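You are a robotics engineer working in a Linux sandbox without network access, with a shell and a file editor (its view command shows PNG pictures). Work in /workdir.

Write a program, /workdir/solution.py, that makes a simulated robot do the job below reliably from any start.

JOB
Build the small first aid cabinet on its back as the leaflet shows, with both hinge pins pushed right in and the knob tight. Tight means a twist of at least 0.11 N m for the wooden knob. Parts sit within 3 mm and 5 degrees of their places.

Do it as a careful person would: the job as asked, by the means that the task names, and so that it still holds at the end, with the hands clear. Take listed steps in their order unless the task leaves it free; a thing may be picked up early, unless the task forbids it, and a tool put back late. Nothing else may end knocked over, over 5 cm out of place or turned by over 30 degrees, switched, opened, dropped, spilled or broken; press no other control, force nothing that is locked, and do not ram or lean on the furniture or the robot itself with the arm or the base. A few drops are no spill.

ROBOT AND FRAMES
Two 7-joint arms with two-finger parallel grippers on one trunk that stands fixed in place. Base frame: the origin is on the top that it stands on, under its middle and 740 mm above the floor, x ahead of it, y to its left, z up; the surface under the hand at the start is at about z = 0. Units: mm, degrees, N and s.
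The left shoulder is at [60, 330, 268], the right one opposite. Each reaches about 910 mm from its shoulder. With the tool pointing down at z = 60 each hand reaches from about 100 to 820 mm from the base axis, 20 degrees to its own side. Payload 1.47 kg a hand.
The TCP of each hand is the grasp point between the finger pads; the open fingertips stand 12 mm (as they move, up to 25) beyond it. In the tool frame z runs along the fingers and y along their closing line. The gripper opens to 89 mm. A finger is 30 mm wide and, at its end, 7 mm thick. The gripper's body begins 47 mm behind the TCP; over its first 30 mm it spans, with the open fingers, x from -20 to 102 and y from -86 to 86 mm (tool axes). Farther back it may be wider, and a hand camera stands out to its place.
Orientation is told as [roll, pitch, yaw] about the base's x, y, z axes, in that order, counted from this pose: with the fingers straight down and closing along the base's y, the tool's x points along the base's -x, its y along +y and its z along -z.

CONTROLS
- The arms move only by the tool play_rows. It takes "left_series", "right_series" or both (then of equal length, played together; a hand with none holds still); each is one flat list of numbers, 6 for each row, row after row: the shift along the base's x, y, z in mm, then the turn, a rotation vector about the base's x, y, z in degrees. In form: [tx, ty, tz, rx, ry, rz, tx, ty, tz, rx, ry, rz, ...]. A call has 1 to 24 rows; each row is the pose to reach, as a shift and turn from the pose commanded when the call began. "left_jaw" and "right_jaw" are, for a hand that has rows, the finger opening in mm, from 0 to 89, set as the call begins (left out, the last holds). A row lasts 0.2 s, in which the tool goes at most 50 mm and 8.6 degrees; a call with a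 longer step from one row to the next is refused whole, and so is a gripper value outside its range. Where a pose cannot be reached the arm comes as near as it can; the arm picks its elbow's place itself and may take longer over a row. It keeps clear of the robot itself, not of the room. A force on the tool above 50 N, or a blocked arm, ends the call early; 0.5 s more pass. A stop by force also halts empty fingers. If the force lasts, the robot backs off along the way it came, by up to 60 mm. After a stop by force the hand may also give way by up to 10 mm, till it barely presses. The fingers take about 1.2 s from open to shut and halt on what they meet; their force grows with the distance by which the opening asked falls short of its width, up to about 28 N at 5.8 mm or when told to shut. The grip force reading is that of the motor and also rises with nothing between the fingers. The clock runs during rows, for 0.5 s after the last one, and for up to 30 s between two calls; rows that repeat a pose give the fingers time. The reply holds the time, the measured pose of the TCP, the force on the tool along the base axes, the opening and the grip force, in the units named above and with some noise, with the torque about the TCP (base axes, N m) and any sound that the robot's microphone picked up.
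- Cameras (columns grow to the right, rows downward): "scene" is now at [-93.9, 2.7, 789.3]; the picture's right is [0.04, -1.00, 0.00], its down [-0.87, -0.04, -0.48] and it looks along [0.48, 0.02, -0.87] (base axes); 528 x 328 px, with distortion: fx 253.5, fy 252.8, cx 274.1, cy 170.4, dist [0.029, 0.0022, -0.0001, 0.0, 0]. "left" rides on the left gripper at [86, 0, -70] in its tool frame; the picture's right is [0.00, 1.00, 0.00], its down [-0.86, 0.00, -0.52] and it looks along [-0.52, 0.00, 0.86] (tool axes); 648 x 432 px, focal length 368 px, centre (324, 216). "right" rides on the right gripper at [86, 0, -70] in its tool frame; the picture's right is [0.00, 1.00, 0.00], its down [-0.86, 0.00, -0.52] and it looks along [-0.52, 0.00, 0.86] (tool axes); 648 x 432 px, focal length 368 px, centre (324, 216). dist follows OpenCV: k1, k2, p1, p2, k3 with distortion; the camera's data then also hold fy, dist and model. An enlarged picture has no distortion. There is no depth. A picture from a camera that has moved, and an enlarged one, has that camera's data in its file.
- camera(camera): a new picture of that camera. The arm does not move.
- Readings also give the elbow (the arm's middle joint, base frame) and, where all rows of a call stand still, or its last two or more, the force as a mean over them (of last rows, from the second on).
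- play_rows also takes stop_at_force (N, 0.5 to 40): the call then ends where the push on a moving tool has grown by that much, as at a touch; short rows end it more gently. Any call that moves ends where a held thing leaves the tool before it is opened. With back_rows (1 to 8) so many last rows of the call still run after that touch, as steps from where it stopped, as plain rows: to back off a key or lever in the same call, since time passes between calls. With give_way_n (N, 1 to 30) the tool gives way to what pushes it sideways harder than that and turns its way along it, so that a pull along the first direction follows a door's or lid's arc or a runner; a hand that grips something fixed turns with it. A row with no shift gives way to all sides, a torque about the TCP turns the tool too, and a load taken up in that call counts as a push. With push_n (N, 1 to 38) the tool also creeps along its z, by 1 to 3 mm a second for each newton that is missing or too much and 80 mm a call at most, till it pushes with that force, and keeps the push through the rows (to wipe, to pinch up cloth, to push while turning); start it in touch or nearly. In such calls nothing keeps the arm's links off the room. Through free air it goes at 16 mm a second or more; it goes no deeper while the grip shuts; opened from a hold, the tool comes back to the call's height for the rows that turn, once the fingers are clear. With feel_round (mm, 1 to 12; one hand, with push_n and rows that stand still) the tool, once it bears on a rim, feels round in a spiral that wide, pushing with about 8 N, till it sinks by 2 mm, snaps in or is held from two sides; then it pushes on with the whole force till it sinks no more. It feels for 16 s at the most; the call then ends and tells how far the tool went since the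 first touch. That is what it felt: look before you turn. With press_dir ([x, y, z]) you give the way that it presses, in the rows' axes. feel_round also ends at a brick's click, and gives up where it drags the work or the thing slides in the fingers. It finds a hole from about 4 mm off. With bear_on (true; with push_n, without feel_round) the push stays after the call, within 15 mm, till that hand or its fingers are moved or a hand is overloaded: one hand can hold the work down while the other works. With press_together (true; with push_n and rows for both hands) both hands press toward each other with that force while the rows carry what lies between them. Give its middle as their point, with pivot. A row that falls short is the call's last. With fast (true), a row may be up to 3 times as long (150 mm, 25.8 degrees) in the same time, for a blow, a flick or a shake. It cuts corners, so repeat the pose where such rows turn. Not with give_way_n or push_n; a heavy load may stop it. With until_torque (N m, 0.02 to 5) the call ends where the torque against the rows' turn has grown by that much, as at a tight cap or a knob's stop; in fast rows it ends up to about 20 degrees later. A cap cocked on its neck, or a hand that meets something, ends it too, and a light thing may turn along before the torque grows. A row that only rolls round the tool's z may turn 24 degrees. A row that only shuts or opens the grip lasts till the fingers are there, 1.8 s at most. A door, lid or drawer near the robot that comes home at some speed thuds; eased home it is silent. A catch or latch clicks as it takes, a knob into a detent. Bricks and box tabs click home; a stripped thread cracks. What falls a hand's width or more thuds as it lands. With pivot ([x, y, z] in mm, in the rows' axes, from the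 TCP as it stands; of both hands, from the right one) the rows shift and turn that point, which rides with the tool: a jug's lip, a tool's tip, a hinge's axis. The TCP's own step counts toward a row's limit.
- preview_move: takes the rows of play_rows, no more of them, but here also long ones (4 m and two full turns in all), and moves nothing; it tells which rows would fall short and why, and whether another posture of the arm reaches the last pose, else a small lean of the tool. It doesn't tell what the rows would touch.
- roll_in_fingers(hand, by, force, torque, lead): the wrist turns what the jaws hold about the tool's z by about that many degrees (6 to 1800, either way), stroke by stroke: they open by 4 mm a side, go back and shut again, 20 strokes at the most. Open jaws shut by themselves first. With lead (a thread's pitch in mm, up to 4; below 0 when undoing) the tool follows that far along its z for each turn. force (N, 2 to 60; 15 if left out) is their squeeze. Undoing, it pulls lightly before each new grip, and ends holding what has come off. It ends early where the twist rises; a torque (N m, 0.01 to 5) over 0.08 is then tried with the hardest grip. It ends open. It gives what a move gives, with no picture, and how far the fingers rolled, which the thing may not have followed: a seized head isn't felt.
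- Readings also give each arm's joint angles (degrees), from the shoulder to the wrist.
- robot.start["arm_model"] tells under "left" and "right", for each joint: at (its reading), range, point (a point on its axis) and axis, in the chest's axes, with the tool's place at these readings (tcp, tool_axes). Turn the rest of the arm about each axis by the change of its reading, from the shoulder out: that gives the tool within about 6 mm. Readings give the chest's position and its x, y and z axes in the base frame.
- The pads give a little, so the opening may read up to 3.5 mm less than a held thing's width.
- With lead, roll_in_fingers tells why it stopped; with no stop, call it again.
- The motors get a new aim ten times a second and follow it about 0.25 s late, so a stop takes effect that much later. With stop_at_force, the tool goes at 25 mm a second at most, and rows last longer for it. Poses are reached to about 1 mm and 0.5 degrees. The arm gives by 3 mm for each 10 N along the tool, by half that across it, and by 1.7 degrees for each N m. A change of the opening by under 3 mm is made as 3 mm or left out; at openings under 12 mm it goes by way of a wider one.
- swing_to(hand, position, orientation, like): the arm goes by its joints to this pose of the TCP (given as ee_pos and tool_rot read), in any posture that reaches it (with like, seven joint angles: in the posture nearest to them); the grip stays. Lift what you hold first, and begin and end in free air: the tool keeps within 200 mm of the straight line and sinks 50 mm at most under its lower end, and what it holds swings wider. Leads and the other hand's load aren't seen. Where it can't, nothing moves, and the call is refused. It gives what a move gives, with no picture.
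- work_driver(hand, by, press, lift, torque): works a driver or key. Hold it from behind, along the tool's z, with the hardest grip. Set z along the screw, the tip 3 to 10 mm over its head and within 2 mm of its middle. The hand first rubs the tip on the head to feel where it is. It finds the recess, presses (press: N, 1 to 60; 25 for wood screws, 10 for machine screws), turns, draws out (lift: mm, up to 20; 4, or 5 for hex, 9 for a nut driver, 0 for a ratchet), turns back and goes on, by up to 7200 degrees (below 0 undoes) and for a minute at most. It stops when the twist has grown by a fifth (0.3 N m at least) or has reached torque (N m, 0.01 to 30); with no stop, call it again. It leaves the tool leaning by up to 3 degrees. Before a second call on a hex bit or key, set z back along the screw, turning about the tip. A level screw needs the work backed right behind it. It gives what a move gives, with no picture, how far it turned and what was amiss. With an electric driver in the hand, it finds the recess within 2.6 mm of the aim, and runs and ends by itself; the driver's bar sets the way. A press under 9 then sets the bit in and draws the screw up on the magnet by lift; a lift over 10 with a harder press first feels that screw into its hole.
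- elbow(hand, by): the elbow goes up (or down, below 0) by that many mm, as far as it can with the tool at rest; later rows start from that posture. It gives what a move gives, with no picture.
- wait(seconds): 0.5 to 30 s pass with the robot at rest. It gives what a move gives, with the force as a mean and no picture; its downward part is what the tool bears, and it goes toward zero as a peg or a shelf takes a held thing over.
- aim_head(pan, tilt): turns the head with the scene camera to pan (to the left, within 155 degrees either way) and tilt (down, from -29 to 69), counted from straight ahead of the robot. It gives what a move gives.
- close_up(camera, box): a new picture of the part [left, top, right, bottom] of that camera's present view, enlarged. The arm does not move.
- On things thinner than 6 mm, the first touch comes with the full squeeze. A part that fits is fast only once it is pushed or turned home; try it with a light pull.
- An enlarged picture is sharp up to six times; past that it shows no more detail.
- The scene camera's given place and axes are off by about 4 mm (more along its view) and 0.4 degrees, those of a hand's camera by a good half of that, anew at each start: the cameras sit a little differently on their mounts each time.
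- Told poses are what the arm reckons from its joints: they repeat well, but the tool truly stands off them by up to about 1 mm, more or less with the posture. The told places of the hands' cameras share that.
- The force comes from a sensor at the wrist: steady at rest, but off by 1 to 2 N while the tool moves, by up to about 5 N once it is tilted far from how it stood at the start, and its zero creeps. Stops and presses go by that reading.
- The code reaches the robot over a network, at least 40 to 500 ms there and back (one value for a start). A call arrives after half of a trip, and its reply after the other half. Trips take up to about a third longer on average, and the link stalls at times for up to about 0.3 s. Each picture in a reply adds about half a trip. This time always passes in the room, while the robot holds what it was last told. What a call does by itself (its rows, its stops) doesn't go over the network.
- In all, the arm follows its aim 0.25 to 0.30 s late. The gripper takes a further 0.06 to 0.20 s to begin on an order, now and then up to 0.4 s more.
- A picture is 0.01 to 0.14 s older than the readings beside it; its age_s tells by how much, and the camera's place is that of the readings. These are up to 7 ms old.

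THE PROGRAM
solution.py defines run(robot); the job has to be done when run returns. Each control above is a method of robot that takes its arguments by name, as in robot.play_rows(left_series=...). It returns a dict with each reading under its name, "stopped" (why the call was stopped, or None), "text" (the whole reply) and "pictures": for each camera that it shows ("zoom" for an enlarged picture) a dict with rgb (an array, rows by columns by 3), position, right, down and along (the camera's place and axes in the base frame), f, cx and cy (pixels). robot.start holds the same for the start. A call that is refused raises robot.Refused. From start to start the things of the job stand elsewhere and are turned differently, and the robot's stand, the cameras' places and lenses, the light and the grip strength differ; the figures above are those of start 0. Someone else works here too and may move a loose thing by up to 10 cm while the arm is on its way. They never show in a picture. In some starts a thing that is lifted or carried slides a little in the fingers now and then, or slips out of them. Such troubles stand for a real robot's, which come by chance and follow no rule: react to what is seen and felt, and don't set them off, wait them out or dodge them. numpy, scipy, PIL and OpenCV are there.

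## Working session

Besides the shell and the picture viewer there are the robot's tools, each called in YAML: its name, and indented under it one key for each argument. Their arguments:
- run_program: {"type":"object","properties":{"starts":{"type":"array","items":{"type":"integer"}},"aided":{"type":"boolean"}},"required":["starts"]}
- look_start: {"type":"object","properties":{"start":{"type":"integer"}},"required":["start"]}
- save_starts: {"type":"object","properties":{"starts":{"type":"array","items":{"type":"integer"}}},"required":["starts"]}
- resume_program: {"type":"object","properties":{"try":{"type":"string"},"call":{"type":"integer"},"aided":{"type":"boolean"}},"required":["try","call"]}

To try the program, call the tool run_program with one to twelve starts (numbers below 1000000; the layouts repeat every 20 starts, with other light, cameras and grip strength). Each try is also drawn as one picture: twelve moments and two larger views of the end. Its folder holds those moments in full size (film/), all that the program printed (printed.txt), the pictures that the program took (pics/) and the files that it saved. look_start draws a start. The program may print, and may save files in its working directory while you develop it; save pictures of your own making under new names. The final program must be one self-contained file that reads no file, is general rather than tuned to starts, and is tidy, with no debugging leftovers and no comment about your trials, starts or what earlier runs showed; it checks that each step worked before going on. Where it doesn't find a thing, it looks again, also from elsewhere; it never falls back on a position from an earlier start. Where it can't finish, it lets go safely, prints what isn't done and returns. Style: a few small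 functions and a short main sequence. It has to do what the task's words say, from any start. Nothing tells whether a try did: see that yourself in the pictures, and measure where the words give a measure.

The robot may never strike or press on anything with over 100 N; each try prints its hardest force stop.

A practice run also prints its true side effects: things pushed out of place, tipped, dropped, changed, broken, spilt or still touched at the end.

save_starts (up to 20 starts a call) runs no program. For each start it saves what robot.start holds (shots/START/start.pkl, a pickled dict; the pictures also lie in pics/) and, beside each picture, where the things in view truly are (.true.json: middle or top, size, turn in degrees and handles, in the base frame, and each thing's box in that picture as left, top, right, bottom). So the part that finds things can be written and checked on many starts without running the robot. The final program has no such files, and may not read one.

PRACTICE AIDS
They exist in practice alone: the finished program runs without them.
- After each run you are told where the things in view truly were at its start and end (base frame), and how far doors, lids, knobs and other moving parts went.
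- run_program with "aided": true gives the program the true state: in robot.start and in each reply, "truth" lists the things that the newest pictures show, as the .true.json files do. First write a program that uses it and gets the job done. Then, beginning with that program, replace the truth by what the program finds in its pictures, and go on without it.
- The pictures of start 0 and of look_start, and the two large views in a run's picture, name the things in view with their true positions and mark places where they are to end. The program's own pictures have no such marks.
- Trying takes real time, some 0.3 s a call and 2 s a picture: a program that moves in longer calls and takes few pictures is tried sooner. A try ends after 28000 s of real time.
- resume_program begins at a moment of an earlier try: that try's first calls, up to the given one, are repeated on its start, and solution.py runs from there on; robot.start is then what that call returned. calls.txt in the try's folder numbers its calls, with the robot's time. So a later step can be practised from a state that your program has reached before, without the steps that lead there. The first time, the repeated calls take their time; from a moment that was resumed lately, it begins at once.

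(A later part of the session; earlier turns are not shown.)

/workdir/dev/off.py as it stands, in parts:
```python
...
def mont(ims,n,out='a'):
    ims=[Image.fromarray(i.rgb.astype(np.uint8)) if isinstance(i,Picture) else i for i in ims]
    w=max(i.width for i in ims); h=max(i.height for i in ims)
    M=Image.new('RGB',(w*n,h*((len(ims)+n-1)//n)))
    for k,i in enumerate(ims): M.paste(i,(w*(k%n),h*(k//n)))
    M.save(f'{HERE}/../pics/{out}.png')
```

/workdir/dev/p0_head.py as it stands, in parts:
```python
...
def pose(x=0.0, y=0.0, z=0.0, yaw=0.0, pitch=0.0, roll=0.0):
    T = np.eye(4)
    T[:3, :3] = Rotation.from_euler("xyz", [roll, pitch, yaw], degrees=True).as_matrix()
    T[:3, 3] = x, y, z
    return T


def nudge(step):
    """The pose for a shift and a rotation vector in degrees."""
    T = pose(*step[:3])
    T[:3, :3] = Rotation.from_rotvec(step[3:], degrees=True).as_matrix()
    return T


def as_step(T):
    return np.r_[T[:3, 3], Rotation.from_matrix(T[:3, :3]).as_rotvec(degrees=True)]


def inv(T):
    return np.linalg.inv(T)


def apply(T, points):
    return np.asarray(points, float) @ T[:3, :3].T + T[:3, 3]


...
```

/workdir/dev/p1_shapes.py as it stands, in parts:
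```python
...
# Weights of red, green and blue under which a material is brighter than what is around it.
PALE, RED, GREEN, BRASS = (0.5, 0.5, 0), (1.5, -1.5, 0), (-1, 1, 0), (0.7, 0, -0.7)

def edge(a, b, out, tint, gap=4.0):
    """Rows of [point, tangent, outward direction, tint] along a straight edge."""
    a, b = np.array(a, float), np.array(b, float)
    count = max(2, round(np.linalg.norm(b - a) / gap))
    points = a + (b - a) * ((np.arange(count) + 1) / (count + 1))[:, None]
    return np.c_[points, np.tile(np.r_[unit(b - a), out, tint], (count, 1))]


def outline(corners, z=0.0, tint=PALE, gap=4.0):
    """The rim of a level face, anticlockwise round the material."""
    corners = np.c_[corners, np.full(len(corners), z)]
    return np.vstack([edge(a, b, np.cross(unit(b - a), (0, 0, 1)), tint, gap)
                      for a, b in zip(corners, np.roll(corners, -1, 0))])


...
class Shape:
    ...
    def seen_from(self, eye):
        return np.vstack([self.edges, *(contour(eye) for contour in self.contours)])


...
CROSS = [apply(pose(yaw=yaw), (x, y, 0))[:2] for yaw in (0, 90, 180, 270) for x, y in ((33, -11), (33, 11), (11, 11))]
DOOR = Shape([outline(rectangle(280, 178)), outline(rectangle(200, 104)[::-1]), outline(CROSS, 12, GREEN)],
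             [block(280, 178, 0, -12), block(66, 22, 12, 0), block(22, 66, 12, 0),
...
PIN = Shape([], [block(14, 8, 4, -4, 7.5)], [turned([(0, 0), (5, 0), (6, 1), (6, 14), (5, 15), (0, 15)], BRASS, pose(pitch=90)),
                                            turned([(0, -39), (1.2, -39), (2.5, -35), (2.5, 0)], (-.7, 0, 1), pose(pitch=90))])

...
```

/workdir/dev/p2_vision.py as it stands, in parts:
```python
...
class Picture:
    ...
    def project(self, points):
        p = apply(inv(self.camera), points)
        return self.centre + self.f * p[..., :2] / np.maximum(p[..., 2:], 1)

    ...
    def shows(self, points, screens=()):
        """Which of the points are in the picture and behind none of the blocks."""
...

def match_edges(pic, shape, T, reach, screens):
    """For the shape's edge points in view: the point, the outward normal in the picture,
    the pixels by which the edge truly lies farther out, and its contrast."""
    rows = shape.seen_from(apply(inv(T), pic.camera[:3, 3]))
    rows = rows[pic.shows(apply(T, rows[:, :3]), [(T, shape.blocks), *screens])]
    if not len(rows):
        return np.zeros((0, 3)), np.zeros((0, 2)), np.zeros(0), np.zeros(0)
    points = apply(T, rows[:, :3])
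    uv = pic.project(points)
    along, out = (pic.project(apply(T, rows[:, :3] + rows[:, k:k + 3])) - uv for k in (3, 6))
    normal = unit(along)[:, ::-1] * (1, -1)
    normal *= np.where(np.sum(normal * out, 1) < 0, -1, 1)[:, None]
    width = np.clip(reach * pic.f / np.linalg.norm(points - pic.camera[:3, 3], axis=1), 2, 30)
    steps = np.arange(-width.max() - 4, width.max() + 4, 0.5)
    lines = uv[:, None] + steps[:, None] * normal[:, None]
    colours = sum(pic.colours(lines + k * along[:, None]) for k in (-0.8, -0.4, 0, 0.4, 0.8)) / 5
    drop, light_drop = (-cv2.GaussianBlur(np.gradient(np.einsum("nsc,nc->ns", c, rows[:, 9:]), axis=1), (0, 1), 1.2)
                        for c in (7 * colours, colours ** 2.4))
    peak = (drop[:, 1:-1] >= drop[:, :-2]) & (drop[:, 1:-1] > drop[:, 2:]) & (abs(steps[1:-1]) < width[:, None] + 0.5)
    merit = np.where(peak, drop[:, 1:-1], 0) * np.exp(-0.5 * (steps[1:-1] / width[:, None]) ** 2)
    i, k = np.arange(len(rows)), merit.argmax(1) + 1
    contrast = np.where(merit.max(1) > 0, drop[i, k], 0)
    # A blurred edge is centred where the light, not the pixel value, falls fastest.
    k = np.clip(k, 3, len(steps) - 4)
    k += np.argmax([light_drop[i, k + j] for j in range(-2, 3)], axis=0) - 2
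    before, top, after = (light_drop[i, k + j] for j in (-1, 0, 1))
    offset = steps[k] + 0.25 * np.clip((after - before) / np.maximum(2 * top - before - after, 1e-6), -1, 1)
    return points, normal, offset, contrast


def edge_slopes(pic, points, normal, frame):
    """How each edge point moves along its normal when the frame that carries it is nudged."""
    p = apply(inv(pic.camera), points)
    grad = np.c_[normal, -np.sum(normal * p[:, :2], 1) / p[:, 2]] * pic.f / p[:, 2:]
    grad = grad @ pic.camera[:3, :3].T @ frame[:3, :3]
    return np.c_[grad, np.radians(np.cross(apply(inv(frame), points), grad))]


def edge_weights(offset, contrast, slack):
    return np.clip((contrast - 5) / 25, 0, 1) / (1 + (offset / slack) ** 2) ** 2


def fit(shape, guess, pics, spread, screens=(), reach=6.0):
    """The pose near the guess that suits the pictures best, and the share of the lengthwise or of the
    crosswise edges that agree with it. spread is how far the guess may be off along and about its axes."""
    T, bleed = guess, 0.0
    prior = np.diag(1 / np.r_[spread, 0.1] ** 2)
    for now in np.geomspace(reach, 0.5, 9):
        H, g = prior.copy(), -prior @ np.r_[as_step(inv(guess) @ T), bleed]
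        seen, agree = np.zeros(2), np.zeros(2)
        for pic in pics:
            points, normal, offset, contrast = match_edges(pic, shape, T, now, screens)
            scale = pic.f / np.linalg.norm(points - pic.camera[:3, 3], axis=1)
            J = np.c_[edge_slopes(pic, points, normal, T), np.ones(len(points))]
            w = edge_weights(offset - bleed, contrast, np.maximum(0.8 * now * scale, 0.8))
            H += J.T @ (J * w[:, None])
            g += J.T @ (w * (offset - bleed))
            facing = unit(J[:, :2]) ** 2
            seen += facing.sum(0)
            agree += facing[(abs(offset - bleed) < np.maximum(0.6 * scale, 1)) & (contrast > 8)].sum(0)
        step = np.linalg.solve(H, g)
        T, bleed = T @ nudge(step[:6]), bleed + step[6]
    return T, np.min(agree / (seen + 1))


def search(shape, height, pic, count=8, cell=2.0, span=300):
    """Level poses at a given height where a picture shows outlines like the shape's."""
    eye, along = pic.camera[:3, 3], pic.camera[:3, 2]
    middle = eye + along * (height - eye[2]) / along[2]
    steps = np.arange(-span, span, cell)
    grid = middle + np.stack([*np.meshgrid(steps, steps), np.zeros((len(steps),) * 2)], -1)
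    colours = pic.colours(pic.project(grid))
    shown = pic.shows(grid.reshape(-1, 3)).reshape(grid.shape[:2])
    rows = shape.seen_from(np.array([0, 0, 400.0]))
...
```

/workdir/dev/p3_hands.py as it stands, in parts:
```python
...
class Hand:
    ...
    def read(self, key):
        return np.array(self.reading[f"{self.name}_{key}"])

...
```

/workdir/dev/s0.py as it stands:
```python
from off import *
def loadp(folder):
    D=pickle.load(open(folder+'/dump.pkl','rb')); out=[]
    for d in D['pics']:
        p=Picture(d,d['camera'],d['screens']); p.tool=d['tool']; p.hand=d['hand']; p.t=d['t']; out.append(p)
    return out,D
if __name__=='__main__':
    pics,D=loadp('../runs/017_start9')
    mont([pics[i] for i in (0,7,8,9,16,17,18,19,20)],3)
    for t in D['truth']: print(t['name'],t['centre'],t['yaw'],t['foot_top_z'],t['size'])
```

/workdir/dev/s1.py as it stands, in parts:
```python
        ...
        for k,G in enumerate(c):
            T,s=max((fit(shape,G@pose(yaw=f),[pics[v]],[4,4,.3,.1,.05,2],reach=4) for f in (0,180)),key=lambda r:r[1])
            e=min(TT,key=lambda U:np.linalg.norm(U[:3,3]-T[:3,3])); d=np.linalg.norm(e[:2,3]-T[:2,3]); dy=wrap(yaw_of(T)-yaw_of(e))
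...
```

View /workdir/pics/a.png

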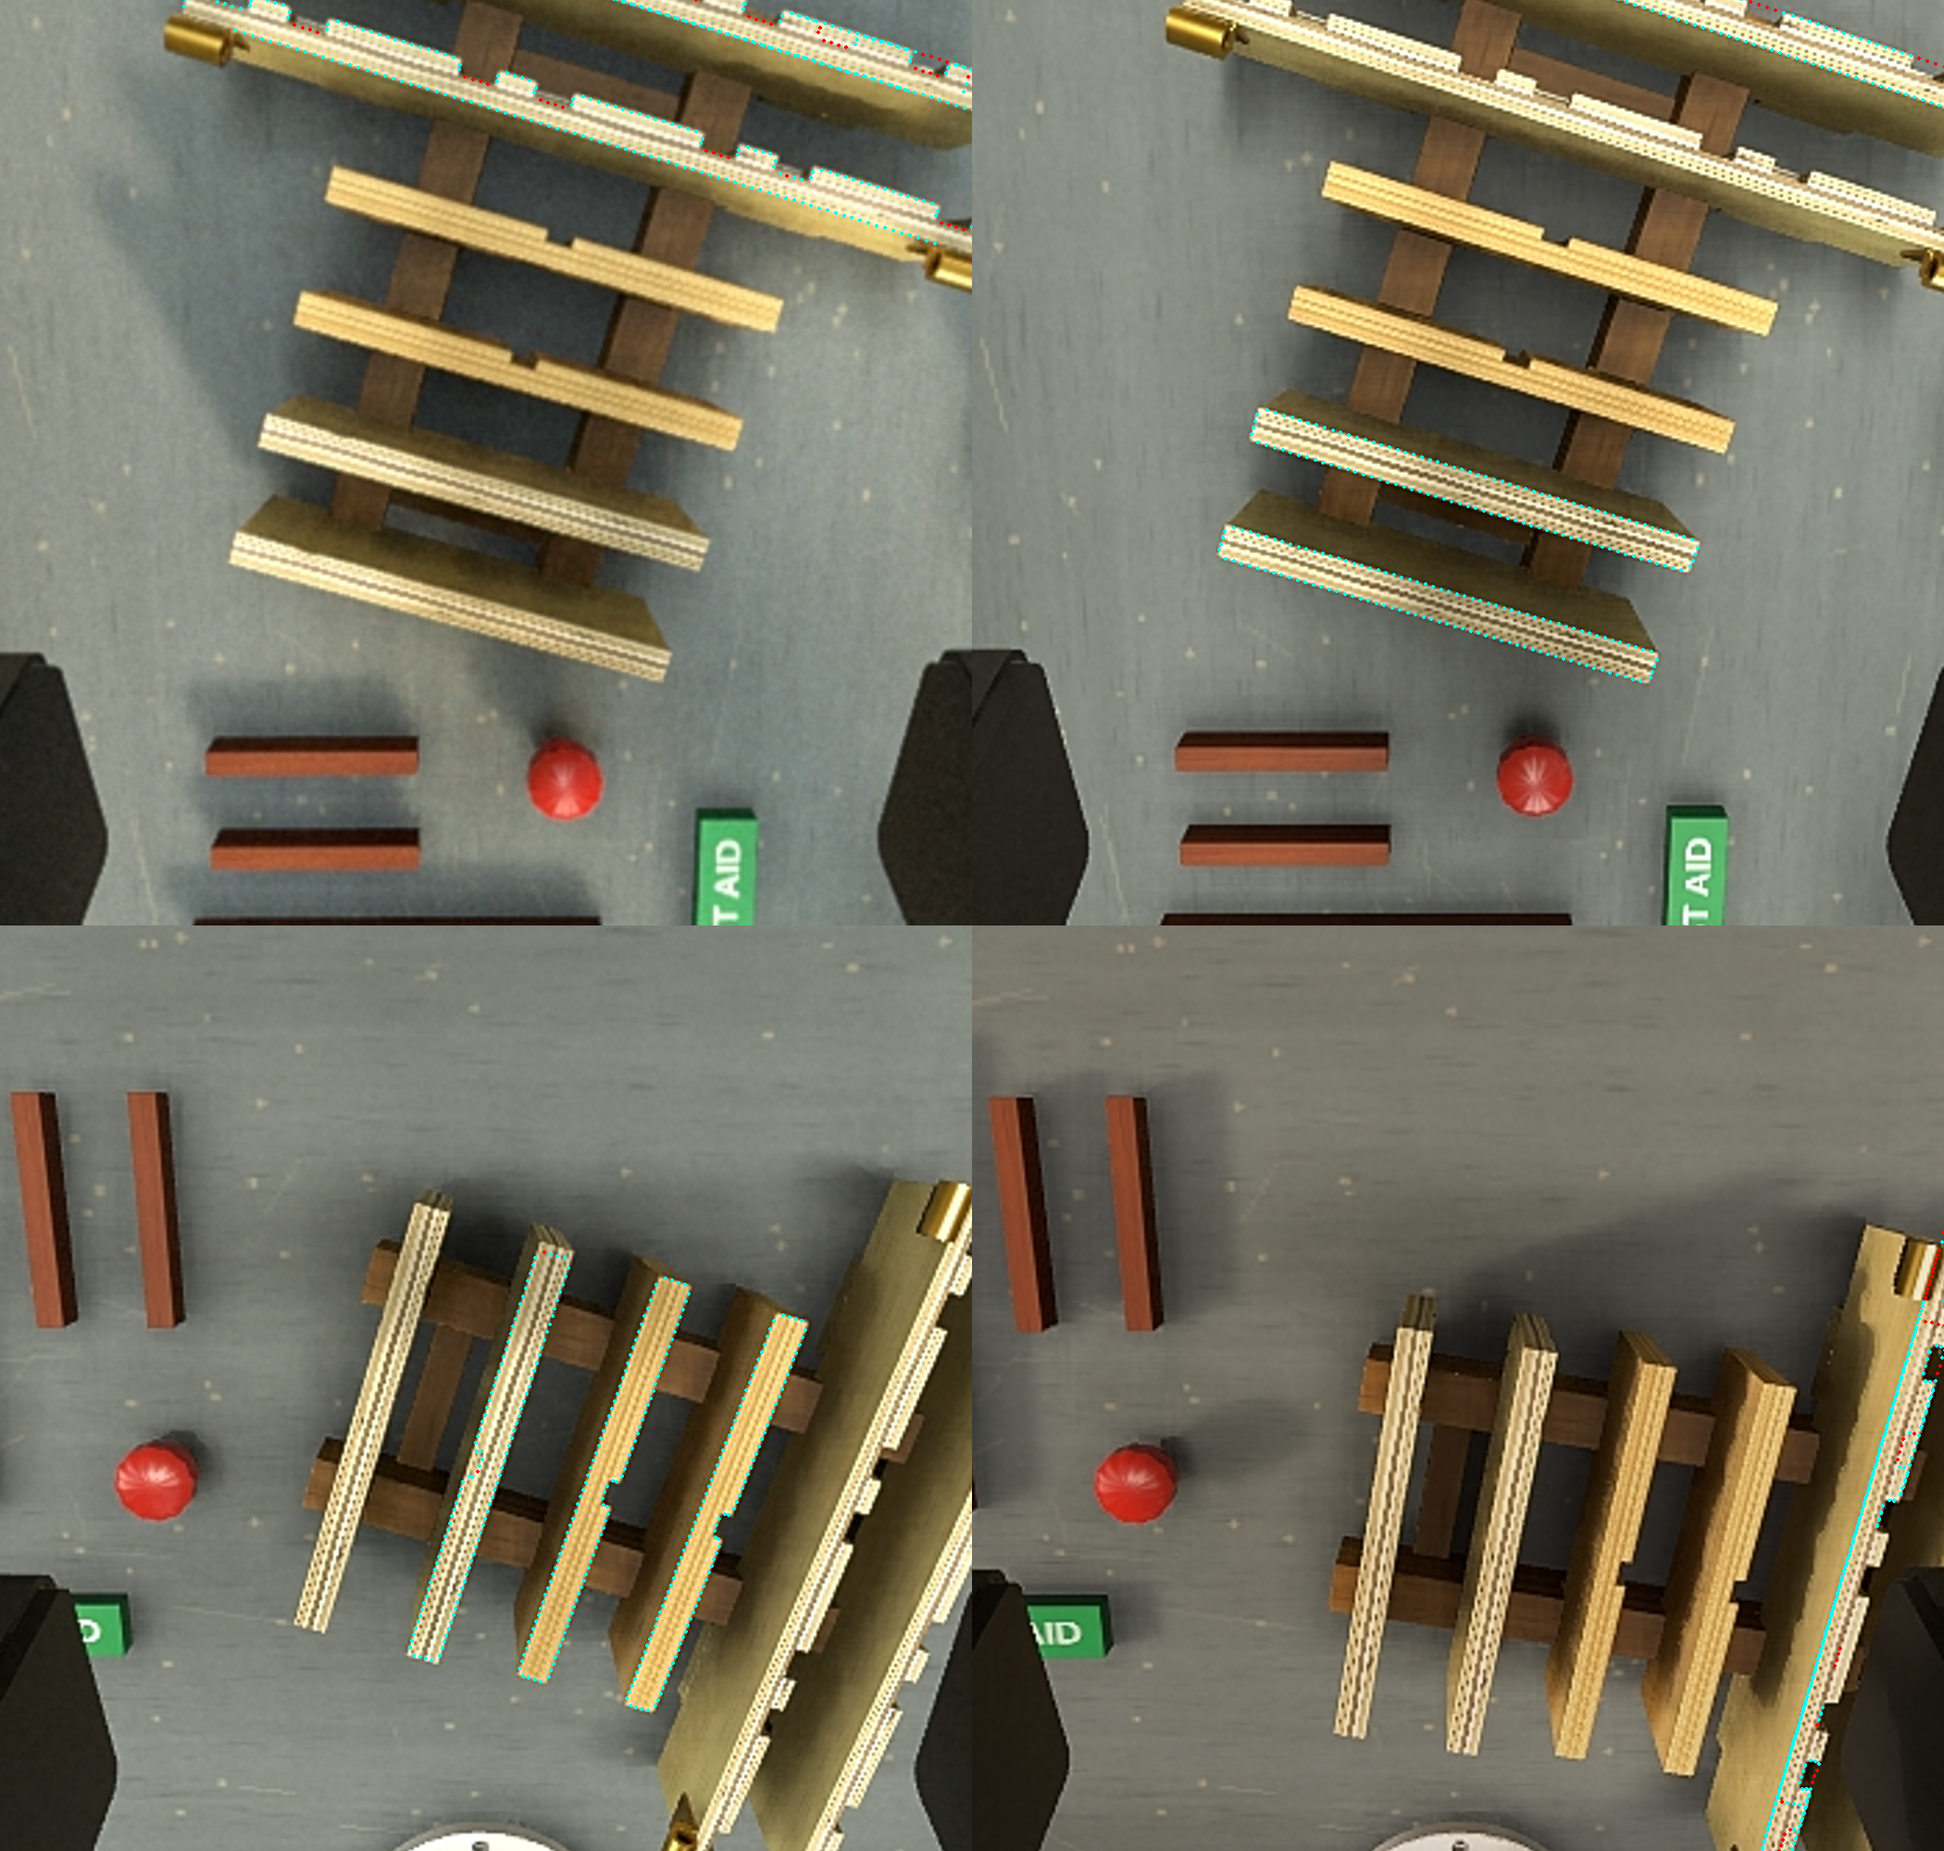

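```bash
cd /workdir/dev; python3 - <<'E'
s=open('p2_vision.py').read()
s=s.replace('''def match_edges(pic, shape, T, reach, screens):
    """For the shape's edge points in view: the point, the outward normal in the picture,
    the pixels by which the edge truly lies farther out, and its contrast."""
    rows = shape.seen_from(apply(inv(T), pic.camera[:3, 3]))
    rows = rows[pic.shows(apply(T, rows[:, :3]), [(T, shape.blocks), *screens])]
    if not len(rows):
''','''def edges_in_view(pic, shape, T, screens):
    rows = shape.seen_from(apply(inv(T), pic.camera[:3, 3]))
    return rows[pic.shows(apply(T, rows[:, :3]), [(T, shape.blocks), *screens])]


def likeness(shape, T, pic, screens=()):
    """The share of the lengthwise or of the crosswise edges, whichever is less, that show where the pose has them."""
    rows = edges_in_view(pic, shape, T, screens)
    if not len(rows):
        return 0.0
    across = rows[:, None, :3] + np.array([-2.1, -1.4, -0.7, 0.7, 1.4, 2.1])[:, None] * rows[:, None, 6:9]
    colours = pic.colours(pic.project(apply(T, across)))
    values = np.einsum("nsc,nc->ns", colours, rows[:, 9:])
    step = (values[:, :3].mean(1) - values[:, 3:].mean(1)) / (colours[:, :3].mean((1, 2)) + 40)
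    facing = rows[:, 6:8] ** 2
    return np.min(np.clip(step / 0.15, 0, 1) @ facing / (facing.sum(0) + 0.5))


def match_edges(pic, shape, T, reach, screens):
    """For the shape's edge points in view: the point, the outward normal in the picture,
    the pixels by which the edge truly lies farther out, and its contrast."""
    rows = edges_in_view(pic, shape, T, screens)
    if not len(rows):
''')
a=s.index('def fit(shape'); b=s.index('def search(')
s=s[:a]+'''def fit(shape, guess, pic, spread, screens=(), reach=4.0):
    """The pose near the guess that suits the picture best, and its likeness.
    spread is how far the guess may be off along and about its own axes."""
    T, bleed = guess, 0.0
    prior = np.diag(1 / np.r_[spread, 0.1] ** 2)
    for now in np.geomspace(reach, 0.5, 9):
        points, normal, offset, contrast = match_edges(pic, shape, T, now, screens)
        scale = pic.f / np.linalg.norm(points - pic.camera[:3, 3], axis=1)
        J = np.c_[edge_slopes(pic, points, normal, T), np.ones(len(points))]
        w = edge_weights(offset - bleed, contrast, np.maximum(0.8 * now * scale, 0.8))
        step = np.linalg.solve(prior + J.T @ (J * w[:, None]),
                               J.T @ (w * (offset - bleed)) - prior @ np.r_[as_step(inv(guess) @ T), bleed])
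        T, bleed = T @ nudge(step[:6]), bleed + step[6]
    return T, likeness(shape, T, pic, screens)


'''+s[b:]
open('p2_vision.py','w').write(s)
s=open('s1.py').read()
s=s.replace("[pics[v]]","pics[v]").replace("            e=min(","            if pics[v].shows(apply(T,shape.seen_from(np.array([0,0,400.]))[:,:3])).mean()<.9: continue\n            e=min(")
open('s1.py','w').write(s)
E
python3 s1.py
```

```text
cabinet back panel
   13 0 1.8 0.3 [0 1.00 2.2 0] (0.26) (0.26) (0.25) (0.24)
   13 9 1.8 0.3 [0 1.00 3.3 -0] (0.24) (0.24) (0.23) (0.21)
   17 0 1.9 0.3 [0 1.00 2.8 1] (0.27) (0.27) (0.24) (0.22)
   17 9 1.9 0.3 [0 0.99 1.4 0] (0.26) (0.25) (0.24) (0.24)
   19 0 1.9 0.3 [0 1.00 0.5 0] (0.33) (0.26) (0.25) (0.25)
   19 9 1.9 0.3 [0 1.00 5.6 1] (0.31) (0.25) (0.24) (0.23)
   t2 0 1.8 0.3 [0 0.60 2.4 -0] (0.25) (0.24) (0.16) (0.16)
   t2 9 1.9 0.3 [0 1.00 1.0 180] (0.26) (0.26) (0.26) (0.24)
   t4 0 1.9 0.3 [0 0.99 5.5 0] (0.34) (0.26) (0.25) (0.25)
   t4 9 1.8 0.3 [0 1.00 1.8 -0] (0.28) (0.24) (0.22) (0.22)
   t6 0 1.9 0.3 [0 1.00 2.0 1] (0.28) (0.23) (0.23) (0.22)
   t6 9 1.9 0.3 [0 1.00 7.9 0] (0.26) (0.24) (0.24) (0.23)
   t9 0 1.9 0.3 [0 1.00 2.2 180] (0.28) (0.26) (0.26) (0.24)
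   t9 9 1.9 0.3 [0 1.00 2.4 0] (0.34) (0.26) (0.25) (0.25)
hinge side
   13 7 1.4 0.2 [0 0.95 0.7 -0] (0.71) (0.59) (0.59) (0.58)
   13 8 1.3 0.2 [0 0.93 0.3 -0] (0.63) (0.40) (0.40) (0.39)
   17 7 1.3 0.2 [0 0.96 1.4 0] (0.70) (0.59) (0.56) (0.50)
   17 8 1.3 0.2 (0.38) (0.29) (0.24) (0.20) (0.18)
   19 7 1.4 0.2 [0 0.98 0.5 0] (0.81) (0.71) (0.67) (0.66)
   19 8 1.3 0.2 [0 0.98 0.6 0] (0.58) (0.49) (0.41) (0.38)
   t2 7 1.3 0.2 [0 0.99 0.6 -1] (0.72) (0.67) (0.66) (0.58)
   t2 8 1.3 0.2 [0 0.99 0.9 -1] (0.70) (0.70) (0.68) (0.67)
   t4 7 1.4 0.2 [0 0.99 0.6 -0] (0.71) (0.61) (0.59) (0.59)
   t4 8 1.4 0.2 [0 0.98 1.0 -0] (0.81) (0.63) (0.47) (0.39)
   t6 7 1.3 0.2 [0 0.97 0.5 0] (0.72) (0.68) (0.67) (0.58)
   t6 8 1.3 0.2 [0 0.99 0.5 0] (0.83) (0.79) (0.67) (0.59)
   t9 7 1.3 0.2 [0 0.99 0.2 0] (0.71) (0.67) (0.67) (0.61)
   t9 8 1.3 0.2 [0 0.99 0.2 0] (0.74) (0.71) (0.69) (0.69)
plain side
   13 7 1.3 0.2 [0 0.98 0.7 -0] (0.69) (0.68) (0.67) (0.59)
   13 8 1.2 0.2 (0.67) (0.67) (0.66) (0.36) (0.36)
   17 7 1.3 0.2 (0.75) (0.71) (0.68) (0.66) (0.53)
   17 8 1.3 0.2 (0.34) (0.34) (0.18) (0.17) (0.16)
   19 7 1.3 0.2 [0 0.98 0.9 0] (0.76) (0.72) (0.69) (0.69)
   19 8 1.3 0.2 (0.83) (0.72) (0.68) (0.42) (0.39)
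   t2 7 1.3 0.2 [0 0.99 0.6 -1] (0.69) (0.69) (0.68) (0.57)
   t2 8 1.3 0.2 [0 0.99 0.7 -0] (0.68) (0.68) (0.67) (0.65)
   t4 7 1.3 0.2 (0.69) (0.67) (0.67) (0.56) (0.40)
   t4 8 1.2 0.2 [0 0.98 1.3 -0] (0.72) (0.69) (0.68) (0.57)
   t6 7 1.3 0.2 [0 0.99 0.7 0] (0.68) (0.67) (0.67) (0.57)
   t6 8 1.2 0.2 [0 0.97 0.7 0] (0.69) (0.67) (0.65) (0.45)
   t9 7 1.2 0.2 [0 0.99 0.4 0] (0.70) (0.70) (0.69) (0.57)
   t9 8 1.3 0.2 [0 0.99 0.3 0] (0.76) (0.72) (0.69) (0.67)
end board
   13 7 0.6 0.1 [2 0.94 0.8 180] [0 0.94 0.9 180] (0.50) (0.49) (0.48)
   13 8 0.6 0.1 [1 0.94 0.5 180] [0 0.94 0.2 180] (0.52) (0.52) (0.51)
   17 7 0.6 0.2 [2 0.94 1.4 -180] [1 0.94 1.8 -180] (0.63) (0.50) (0.50)
   17 8 0.5 0.2 [2 0.94 1.5 -180] [1 0.94 1.9 0] (0.65) (0.52) (0.48)
   19 7 0.6 0.2 [1 0.94 0.5 -180] (0.55) (0.54) (0.51) (0.51)
   19 8 0.6 0.1 [1 0.94 1.0 -180] [3 0.75 0.9 -180] (0.60) (0.54) (0.47)
   t2 7 0.5 0.2 [1 0.94 0.4 -0] [0 0.94 0.2 -0] (0.54) (0.53) (0.52)
   t2 8 0.6 0.2 [1 0.94 0.3 -0] [0 0.94 0.5 -0] (0.57) (0.56) (0.50)
   t4 7 0.6 0.2 [3 0.94 0.2 -0] [1 0.94 0.3 -0] (0.53) (0.48) (0.47)
   t4 8 0.6 0.2 [2 0.94 0.6 -0] [1 0.94 0.7 -0] (0.49) (0.49) (0.48)
   t6 7 0.6 0.2 [0 0.94 0.8 0] [2 0.93 0.6 -180] (0.56) (0.53) (0.52)
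   t6 8 0.6 0.2 [1 0.94 0.5 -180] [0 0.94 0.9 0] (0.53) (0.48) (0.47)
   t9 7 0.6 0.2 [1 0.94 0.7 -180] [0 0.94 0.8 -180] (0.58) (0.57) (0.52)
   t9 8 0.6 0.2 [0 0.94 0.6 -180] [3 0.91 0.7 -180] (0.55) (0.54) (0.51)
grooved shelf
   13 7 0.6 0.2 [1 0.96 1.3 -0] [0 0.96 0.5 -0] (0.62) (0.46) (0.40)
   13 8 0.6 0.2 [1 0.96 0.3 -0] [0 0.96 0.5 -0] (0.60) (0.49) (0.46)
   17 7 0.6 0.2 [1 0.96 2.1 0] [0 0.96 1.4 0] (0.62) (0.53) (0.50)
   17 8 0.6 0.2 [1 0.96 2.1 0] [0 0.96 1.4 0] (0.52) (0.48) (0.38)
   19 7 0.6 0.2 [1 0.96 1.3 0] [0 0.96 0.7 0] (0.66) (0.61) (0.60)
   19 8 0.6 0.2 [0 0.96 0.8 0] [1 0.72 0.3 0] (0.57) (0.55) (0.53)
   t2 7 0.6 0.2 [1 0.96 0.5 -1] [0 0.96 0.5 -1] (0.55) (0.48) (0.45)
   t2 8 0.6 0.2 [1 0.96 0.8 -1] [0 0.96 0.1 -0] (0.48) (0.46) (0.43)
   t4 7 0.6 0.2 [1 0.96 0.4 -0] [0 0.96 0.3 -0] (0.44) (0.41) (0.37)
   t4 8 0.6 0.2 [1 0.96 0.9 -0] [0 0.96 1.0 -0] (0.62) (0.48) (0.46)
   t6 7 0.6 0.2 [1 0.96 0.9 0] [0 0.96 1.1 0] (0.39) (0.37) (0.37)
   t6 8 0.6 0.2 [1 0.96 1.3 0] [0 0.96 1.0 0] (0.45) (0.41) (0.40)
   t9 7 0.6 0.2 [1 0.96 0.5 0] [0 0.96 0.7 0] (0.51) (0.47) (0.47)
   t9 8 0.6 0.2 [1 0.96 0.6 0] [0 0.96 0.5 0] (0.53) (0.43) (0.42)
divider
   13 18 0.2 0.1 [0 0.71 0.6 -179] (0.52) (0.49) (0.48) (0.48)
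   13 20 0.2 0.1 (0.48) (0.48) (0.47) (0.46) (0.46)
   17 18 0.2 0.1 (0.49) (0.49) (0.48) (0.48) (0.47)
   17 20 0.2 0.1 (0.48) (0.48) (0.47) (0.46) (0.46)
   19 18 0.2 0.1 [0 0.92 0.9 -0] (0.51) (0.48) (0.46) (0.46)
   19 20 0.2 0.1 [0 0.92 1.0 180] (0.48) (0.48) (0.47) (0.47)
   t2 18 0.3 0.1 [0 0.90 0.9 180] (0.50) (0.48) (0.48) (0.47)
   t2 20 0.2 0.1 [0 0.87 0.3 180] (0.48) (0.48) (0.47) (0.47)
   t4 18 0.2 0.1 [0 0.92 1.0 0] (0.50) (0.49) (0.48) (0.48)
   t4 20 0.2 0.1 [0 0.75 1.1 0] (0.47) (0.47) (0.47) (0.47)
   t6 18 0.2 0.1 [0 0.92 0.5 180] (0.49) (0.49) (0.49) (0.47)
   t6 20 0.2 0.1 [0 0.88 0.6 180] (0.49) (0.48) (0.48) (0.48)
   t9 18 0.2 0.1 [0 0.92 0.5 180] (0.48) (0.47) (0.46) (0.46)
   t9 20 0.2 0.1 [0 0.92 0.7 180] (0.50) (0.49) (0.48) (0.47)
guard rail
   13 16 0.6 0.2 [1 0.94 1.1 179] [0 0.94 1.5 -180] [2 0.50 4.5 -0] (0.36) (0.19)
   13 17 0.6 0.2 [2 0.94 0.8 179] [1 0.94 2.5 -0] [0 0.94 1.1 -180] (0.47) (0.32)
   17 16 0.6 0.1 [1 0.94 0.5 0] [0 0.94 0.9 0] [2 0.89 5.8 180] (0.31) (0.27)
   17 17 0.6 0.1 [1 0.94 0.4 0] [0 0.94 0.8 0] (0.34) (0.32) (0.29)
   19 16 0.6 0.2 [2 0.94 0.4 180] [1 0.94 0.4 -0] [0 0.94 1.1 -180] (0.27) (0.21)
   19 17 0.6 0.2 [1 0.94 1.2 -179] [0 0.94 0.4 180] (0.28) (0.27) (0.14)
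   t2 16 0.6 0.1 [2 0.94 0.4 180] [1 0.94 1.3 -180] [0 0.94 0.6 0] (0.29) (0.26)
   t2 17 0.6 0.2 [0 0.94 0.1 0] [2 0.89 0.1 180] [1 0.89 0.7 -180] (0.44) (0.28)
   t4 16 0.6 0.2 [1 0.94 0.9 180] [0 0.94 0.9 -180] (0.30) (0.28) (0.28)
   t4 17 0.6 0.2 [2 0.94 1.1 -0] [1 0.94 1.3 -180] [0 0.94 1.3 -0] (0.21) (0.21)
   t6 16 0.6 0.1 [1 0.94 0.7 -180] [0 0.94 0.3 180] (0.14) (0.13) (0.08)
   t6 17 0.6 0.1 [1 0.94 1.2 -180] [0 0.94 1.0 180] (0.27) (0.24) (0.22)
   t9 16 0.6 0.1 [2 0.94 0.8 -0] [1 0.94 0.8 -0] [0 0.94 1.0 0] (0.22) (0.22)
   t9 17 0.6 0.1 [2 0.94 1.1 0] [1 0.94 1.3 0] [0 0.94 1.3 0] (0.30) (0.29)
glazed cabinet door
   13 18 2.1 0.4 [0 0.98 1.3 -0] (0.21) (0.09) (0.08) (0.03)
   13 20 2.1 0.4 [0 0.86 2.2 180] (0.20) (0.20) (0.20) (0.12)
   17 18 2.1 0.4 [0 0.98 1.3 -0] (0.20) (0.16) (0.11)
   17 20 2.1 0.4 [0 0.86 1.2 180] (0.23) (0.22) (0.08)
   19 18 2.1 0.4 [0 0.97 1.1 -1] (0.25) (0.24) (0.21) (0.11)
   19 20 2.1 0.3 (0.29) (0.20) (0.15)
   t2 18 2.1 0.4 [0 0.95 1.4 0] (0.22) (0.21) (0.18) (0.16)
   t2 20 2.1 0.4 (0.24) (0.22) (0.19) (0.18)
   t4 18 2.1 0.4 [0 0.98 1.4 1] (0.24) (0.22) (0.12) (0.10)
   t4 20 2.1 0.4 [0 0.86 1.4 -180] (0.25) (0.24) (0.11) (0.10)
   t6 18 2.1 0.3 (0.17)
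   t6 20 2.1 0.4 (0.25) (0.23) (0.18) (0.09)
   t9 18 2.1 0.3 (0.17) (0.08) (0.06)
   t9 20 2.1 0.4 (0.25) (0.19) (0.16)
wooden knob
   13 18 0.2 0.2 (0.43) (0.43) (0.38) (0.35) (0.35)
   13 20 0.2 0.2 [0 0.89 1.8 -37] (0.44) (0.41) (0.32) (0.30)
   17 18 0.2 0.2 [0 0.97 2.2 -68] (0.40) (0.35) (0.34) (0.34)
   17 20 0.2 0.2 [0 0.89 1.6 46] (0.43) (0.39) (0.30) (0.29)
   19 18 0.2 0.2 [0 0.98 2.1 109] (0.53) (0.47) (0.42) (0.40)
   19 20 0.2 0.2 [0 0.98 1.4 -148] (0.57) (0.47) (0.43) (0.41)
   t2 18 0.2 0.2 [0 0.95 0.8 65] (0.51) (0.46) (0.45) (0.35)
   t2 20 0.2 0.2 [0 0.98 0.9 -115] (0.55) (0.46) (0.39) (0.35)
   t4 18 0.1 0.2 (0.42) (0.36) (0.35) (0.35) (0.33)
   t4 20 0.1 0.2 (0.59) (0.44) (0.43) (0.39) (0.39)
   t6 18 0.2 0.2 [0 0.94 0.4 22] (0.47) (0.43) (0.43) (0.41)
   t6 20 0.2 0.2 [0 0.99 0.6 -158] (0.52) (0.42) (0.42) (0.36)
   t9 18 0.2 0.2 [0 0.98 0.8 -113] (0.47) (0.46) (0.45) (0.42)
   t9 20 0.2 0.2 [0 0.98 0.3 32] (0.37) (0.34) (0.34) (0.24)
hinge pin
   13 18 0.5 0.4 [0 0.64 0.4 3] (0.53) (0.52) (0.50) (0.43)
   13 19 0.5 0.4 [0 0.80 0.6 4] [1 0.64 1.3 3] (0.49) (0.43) (0.43)
   13 20 0.4 0.3 [0 0.68 2.5 -0] [1 0.68 2.6 1] (0.48) (0.46) (0.43)
   17 18 0.5 0.4 (0.52) (0.50) (0.50) (0.47) (0.42)
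   17 19 0.5 0.4 [0 0.64 1.0 -1] [1 0.62 1.6 2] (0.50) (0.40) (0.39)
   17 20 0.5 0.3 [0 0.75 3.8 -0] [1 0.72 3.1 -1] (0.55) (0.50) (0.41)
   19 18 0.5 0.4 [0 0.83 2.3 1] (0.56) (0.52) (0.46) (0.46)
   19 19 0.5 0.4 [0 0.82 2.1 1] [1 0.82 2.1 1] (0.37) (0.37) (0.37)
   19 20 0.5 0.3 [0 0.90 1.4 -0] [1 0.85 1.7 -1] (0.57) (0.52) (0.43)
   t2 18 0.5 0.3 (0.53) (0.52) (0.44) (0.43) (0.42)
   t2 19 0.5 0.3 [1 0.80 1.6 1] [0 0.79 1.4 -0] (0.39) (0.38) (0.37)
   t2 20 0.5 0.3 [0 0.75 1.4 5] [1 0.71 1.1 6] (0.53) (0.42) (0.38)
   t4 18 0.5 0.3 (0.55) (0.51) (0.51) (0.41) (0.40)
   t4 19 0.4 0.3 [0 0.84 2.4 3] [1 0.84 2.3 2] (0.49) (0.41) (0.32)
   t4 20 0.4 0.3 [0 0.81 2.5 0] [1 0.73 3.0 -2] (0.51) (0.50) (0.49)
   t6 18 0.4 0.3 [1 0.86 2.0 -2] [0 0.84 1.8 -2] (0.42) (0.37) (0.31)
   t6 19 0.4 0.3 [1 0.79 1.7 0] [0 0.78 1.7 0] (0.41) (0.40) (0.39)
   t6 20 0.4 0.3 [1 0.81 1.8 -2] [0 0.79 1.3 -2] (0.57) (0.38) (0.35)
   t9 18 0.4 0.3 [0 0.89 2.7 1] [1 0.89 2.0 2] (0.37) (0.35) (0.35)
   t9 19 0.4 0.3 [0 0.78 2.0 2] [1 0.77 2.8 1] (0.38) (0.38) (0.30)
   t9 20 0.4 0.3 [0 0.88 2.1 1] [1 0.87 1.6 -1] (0.55) (0.38) (0.37)
```

```bash
cd /workdir/dev; cat > s3.py <<'E'
from s0 import *
ims=[]
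for folder in sorted(glob.glob('../runs/017_*')):
    pics,D=loadp(folder); pic=pics[19]
    t=[t for t in D['truth'] if t['name']=='hinge pin']; c=np.mean([x['centre'] for x in t],0)
    u,v=pic.project(c); im=Image.fromarray(pic.rgb.astype(np.uint8)).crop((int(u-70),int(v-70),int(u+70),int(v+70))).resize((490,490),Image.BICUBIC); ims.append(im)
for folder in sorted(glob.glob('../runs/017_*'))[:5]:
    pics,D=loadp(folder); pic=pics[20]
    t=[t for t in D['truth'] if 'door' in t['name'] and 'glazed' in t['name']][0]; T=pose(*t['centre'][:2],30,t['yaw'])@pose(0,7)
    u,v=pic.project(apply(T,(-112,-85,0))); im=Image.fromarray(pic.rgb.astype(np.uint8)).crop((int(u-35),int(v-35),int(u+35),int(v+35))).resize((490,490),Image.BICUBIC); ims.append(im)
mont(ims,4)
E
python3 s3.py
```

```text
(no output)
```

View /workdir/pics/a.png

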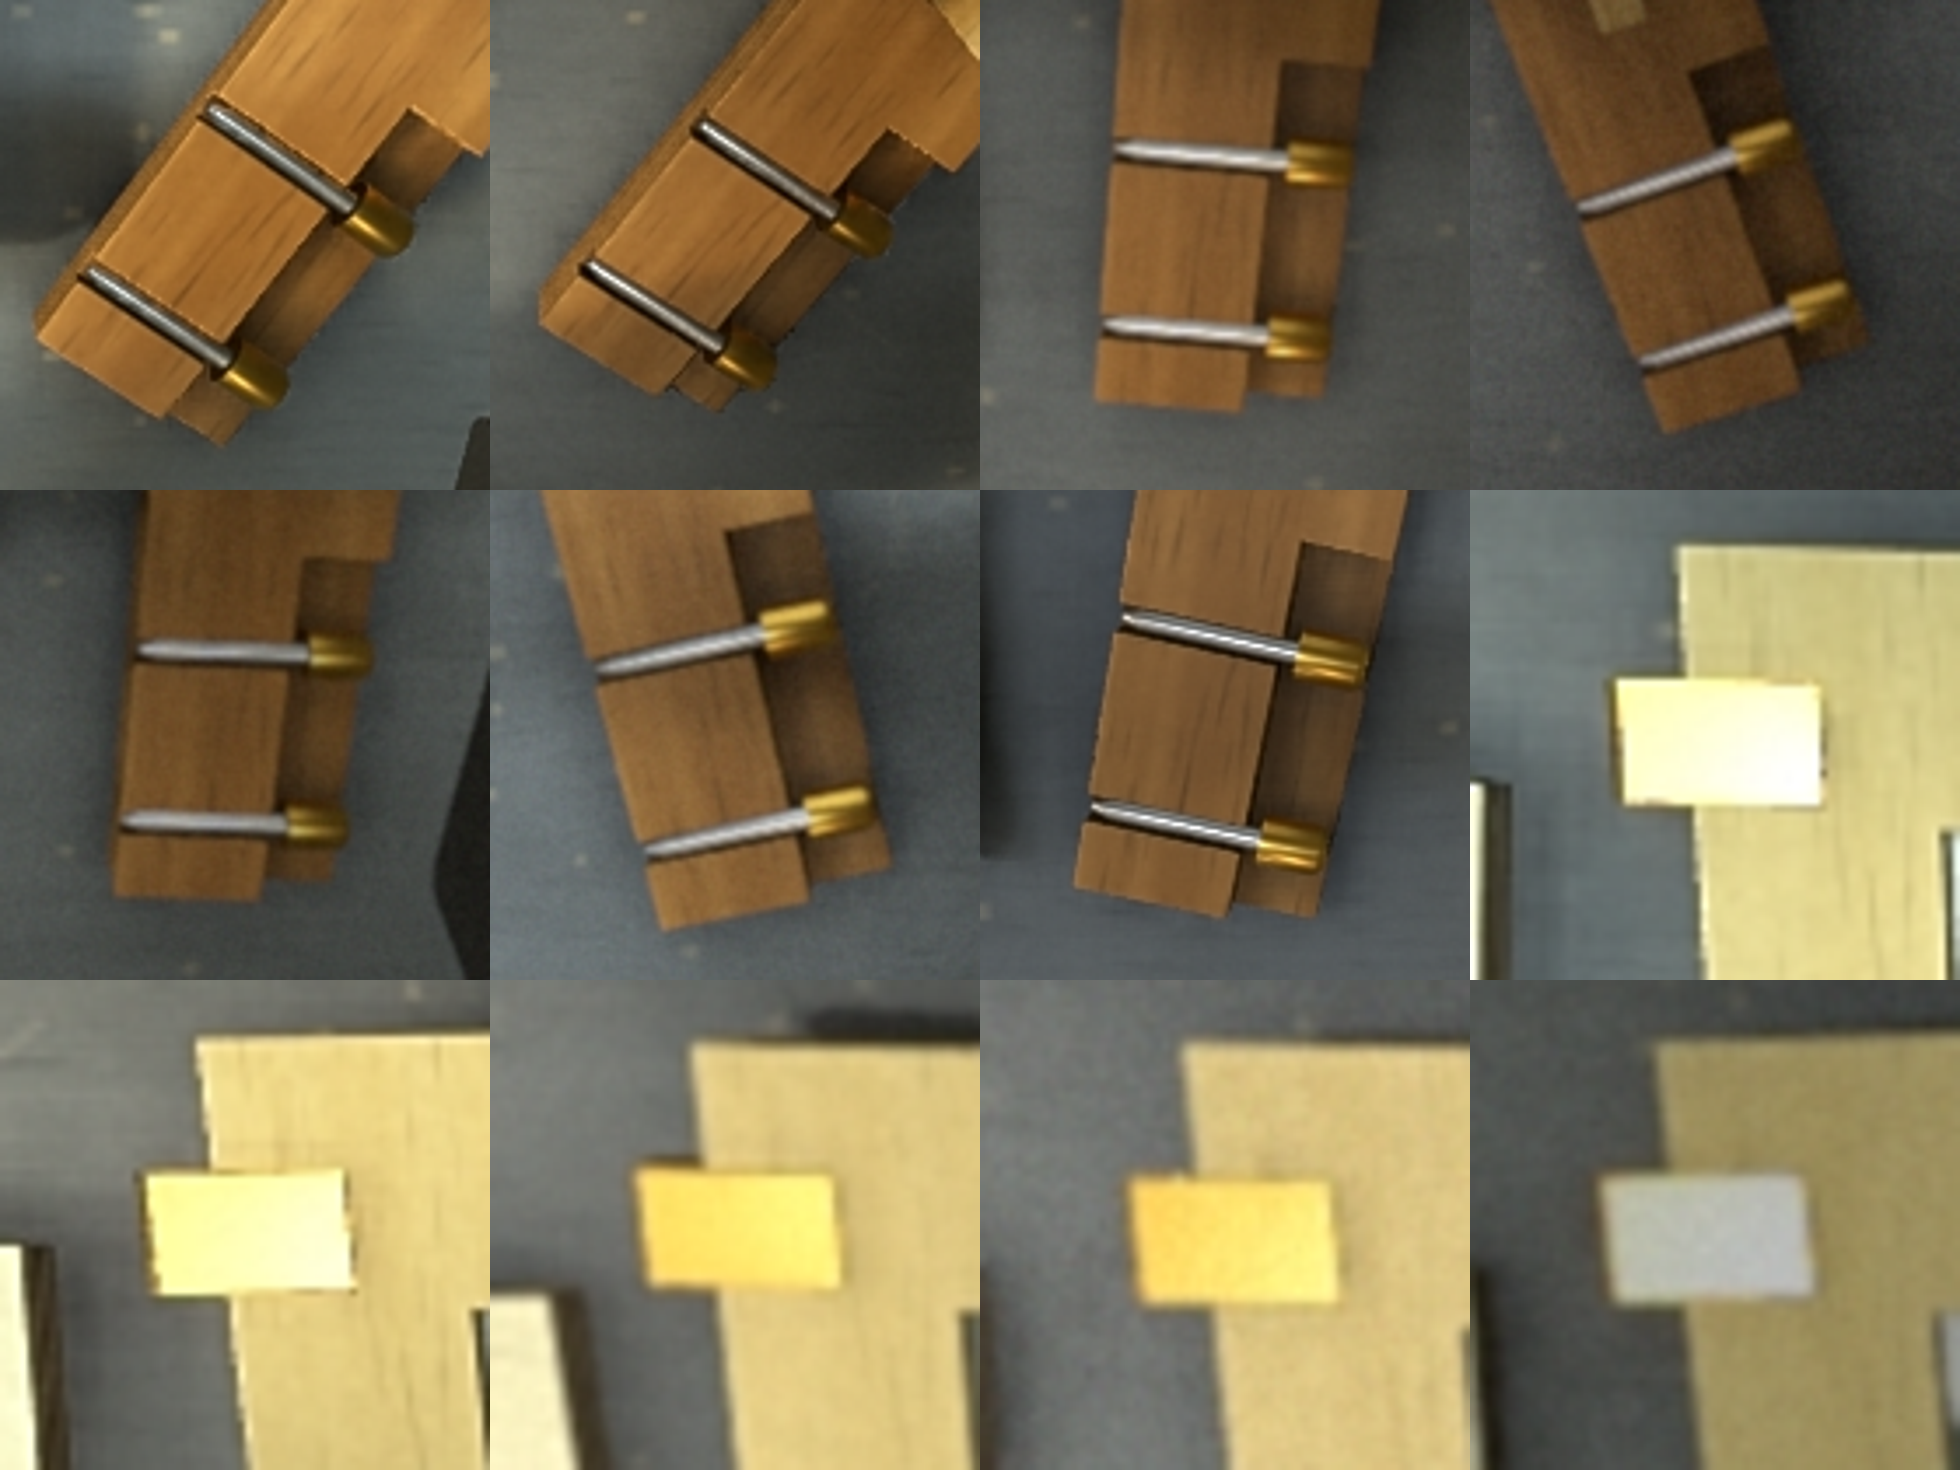

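```bash
cd /workdir/dev; python3 - <<'E'
s=open('p1_shapes.py').read()
s=s.replace("PALE, RED, GREEN, BRASS = (0.5, 0.5, 0), (1.5, -1.5, 0), (-1, 1, 0), (0.7, 0, -0.7)","PALE, RED, GREEN = (0.5, 0.5, 0), (1.5, -1.5, 0), (-1, 1, 0)\nBRASS, STEEL, SHINY = (0, 1, -1.5), (-0.7, 0, 1), (1, 0, -0.4)")
s=s.replace("(-.7, 0, 1)","STEEL")
s=s.replace("outline(CROSS, 12, GREEN)],","outline(CROSS, 12, GREEN),\n              *(edge((x + 9 * s, -90, 2), (x + 9 * s, -97, 2), (s, 0, 0), SHINY, 1) for x in (-112.5, 112.5) for s in (-1, 1))],")
open('p1_shapes.py','w').write(s)
s=open('s1.py').read()
s=s.replace(".mean()<.9",".mean()<.75")
open('s1.py','w').write(s)
E
python3 s1.py door,pin
```

```text
glazed cabinet door
   13 18 2.7 0.5 [0 0.98 1.3 -0] (0.24) (0.22) (0.21) (0.16)
   13 20 2.7 0.5 [0 0.88 2.2 -0] (0.24) (0.20) (0.18) (0.18)
   17 18 2.6 0.4 [0 0.98 1.3 -0] (0.30) (0.23) (0.22) (0.20)
   17 20 2.4 0.4 [0 0.87 1.3 -0] (0.33) (0.23) (0.23) (0.21)
   19 18 2.6 0.5 [0 0.97 1.1 -1] (0.25) (0.21) (0.20) (0.19)
   19 20 2.6 0.4 [0 0.99 0.9 -0] (0.30) (0.28) (0.25) (0.16)
   t2 18 2.5 0.4 [0 0.95 1.4 0] (0.22) (0.19) (0.15) (0.14)
   t2 20 2.5 0.5 [0 0.85 0.8 0] (0.24) (0.24) (0.20) (0.19)
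   t4 18 2.7 0.5 [0 0.98 1.4 1] (0.25) (0.24) (0.24) (0.11)
   t4 20 2.7 0.6 [0 0.88 1.4 0] (0.25) (0.25) (0.24) (0.22)
   t6 18 2.8 0.5 [0 0.94 1.0 -0] (0.16) (0.15) (0.11) (0.08)
   t6 20 2.7 0.5 [0 0.88 0.8 -0] (0.25) (0.23) (0.20) (0.16)
   t9 18 2.8 0.5 [0 0.97 0.3 0] (0.16) (0.12) (0.10) (0.08)
   t9 20 2.8 0.5 [0 0.86 0.4 0] (0.25) (0.20) (0.19) (0.15)
hinge pin
   13 18 0.6 0.4 [1 0.94 3.2 -1] [0 0.72 0.7 2] (0.53) (0.52) (0.48)
   13 19 0.6 0.4 [1 0.70 1.3 2] [0 0.61 0.6 -0] (0.48) (0.44) (0.44)
   13 20 0.5 0.4 [1 0.74 2.2 2] [0 0.71 1.7 1] (0.53) (0.52) (0.51)
   17 18 0.6 0.4 (0.51) (0.51) (0.46) (0.44) (0.41)
   17 19 0.6 0.4 [0 0.72 0.8 -1] [1 0.68 1.6 2] (0.54) (0.46) (0.43)
   17 20 0.6 0.4 [0 0.83 3.2 1] [1 0.75 2.2 0] (0.63) (0.55) (0.41)
   19 18 0.5 0.4 [0 0.92 1.3 1] (0.55) (0.49) (0.40) (0.36)
   19 19 0.6 0.4 [0 0.84 1.2 -1] [1 0.81 1.6 -0] (0.47) (0.38) (0.35)
   19 20 0.5 0.4 [1 0.92 0.9 -0] [0 0.91 1.0 0] (0.61) (0.54) (0.40)
   t2 18 0.6 0.4 (0.54) (0.54) (0.48) (0.45) (0.43)
   t2 19 0.6 0.4 [0 0.82 1.0 -3] [1 0.79 1.1 -1] (0.43) (0.43) (0.41)
   t2 20 0.5 0.4 [0 0.86 2.0 5] [1 0.76 1.5 6] (0.65) (0.54) (0.51)
   t4 18 0.6 0.4 (0.54) (0.52) (0.45) (0.43) (0.42)
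   t4 19 0.6 0.4 [0 0.93 1.6 0] [1 0.89 1.8 -2] (0.49) (0.42) (0.41)
   t4 20 0.6 0.4 [0 0.90 2.8 -2] [1 0.80 2.8 -2] (0.57) (0.55) (0.55)
   t6 18 0.6 0.4 [1 0.92 1.8 -1] [0 0.89 1.8 -1] (0.44) (0.39) (0.37)
   t6 19 0.6 0.4 [1 0.79 1.2 -0] [0 0.79 0.7 -2] (0.40) (0.38) (0.36)
   t6 20 0.5 0.4 [0 0.90 2.6 3] [1 0.83 2.1 5] (0.57) (0.39) (0.34)
   t9 18 0.6 0.4 [0 0.93 1.2 -1] [1 0.88 0.8 -0] (0.37) (0.35) (0.33)
   t9 19 0.6 0.4 [0 0.78 1.7 1] [1 0.77 2.7 1] (0.58) (0.39) (0.39)
   t9 20 0.6 0.4 [1 0.86 1.4 -0] [0 0.85 1.8 0] (0.55) (0.38) (0.36)
```

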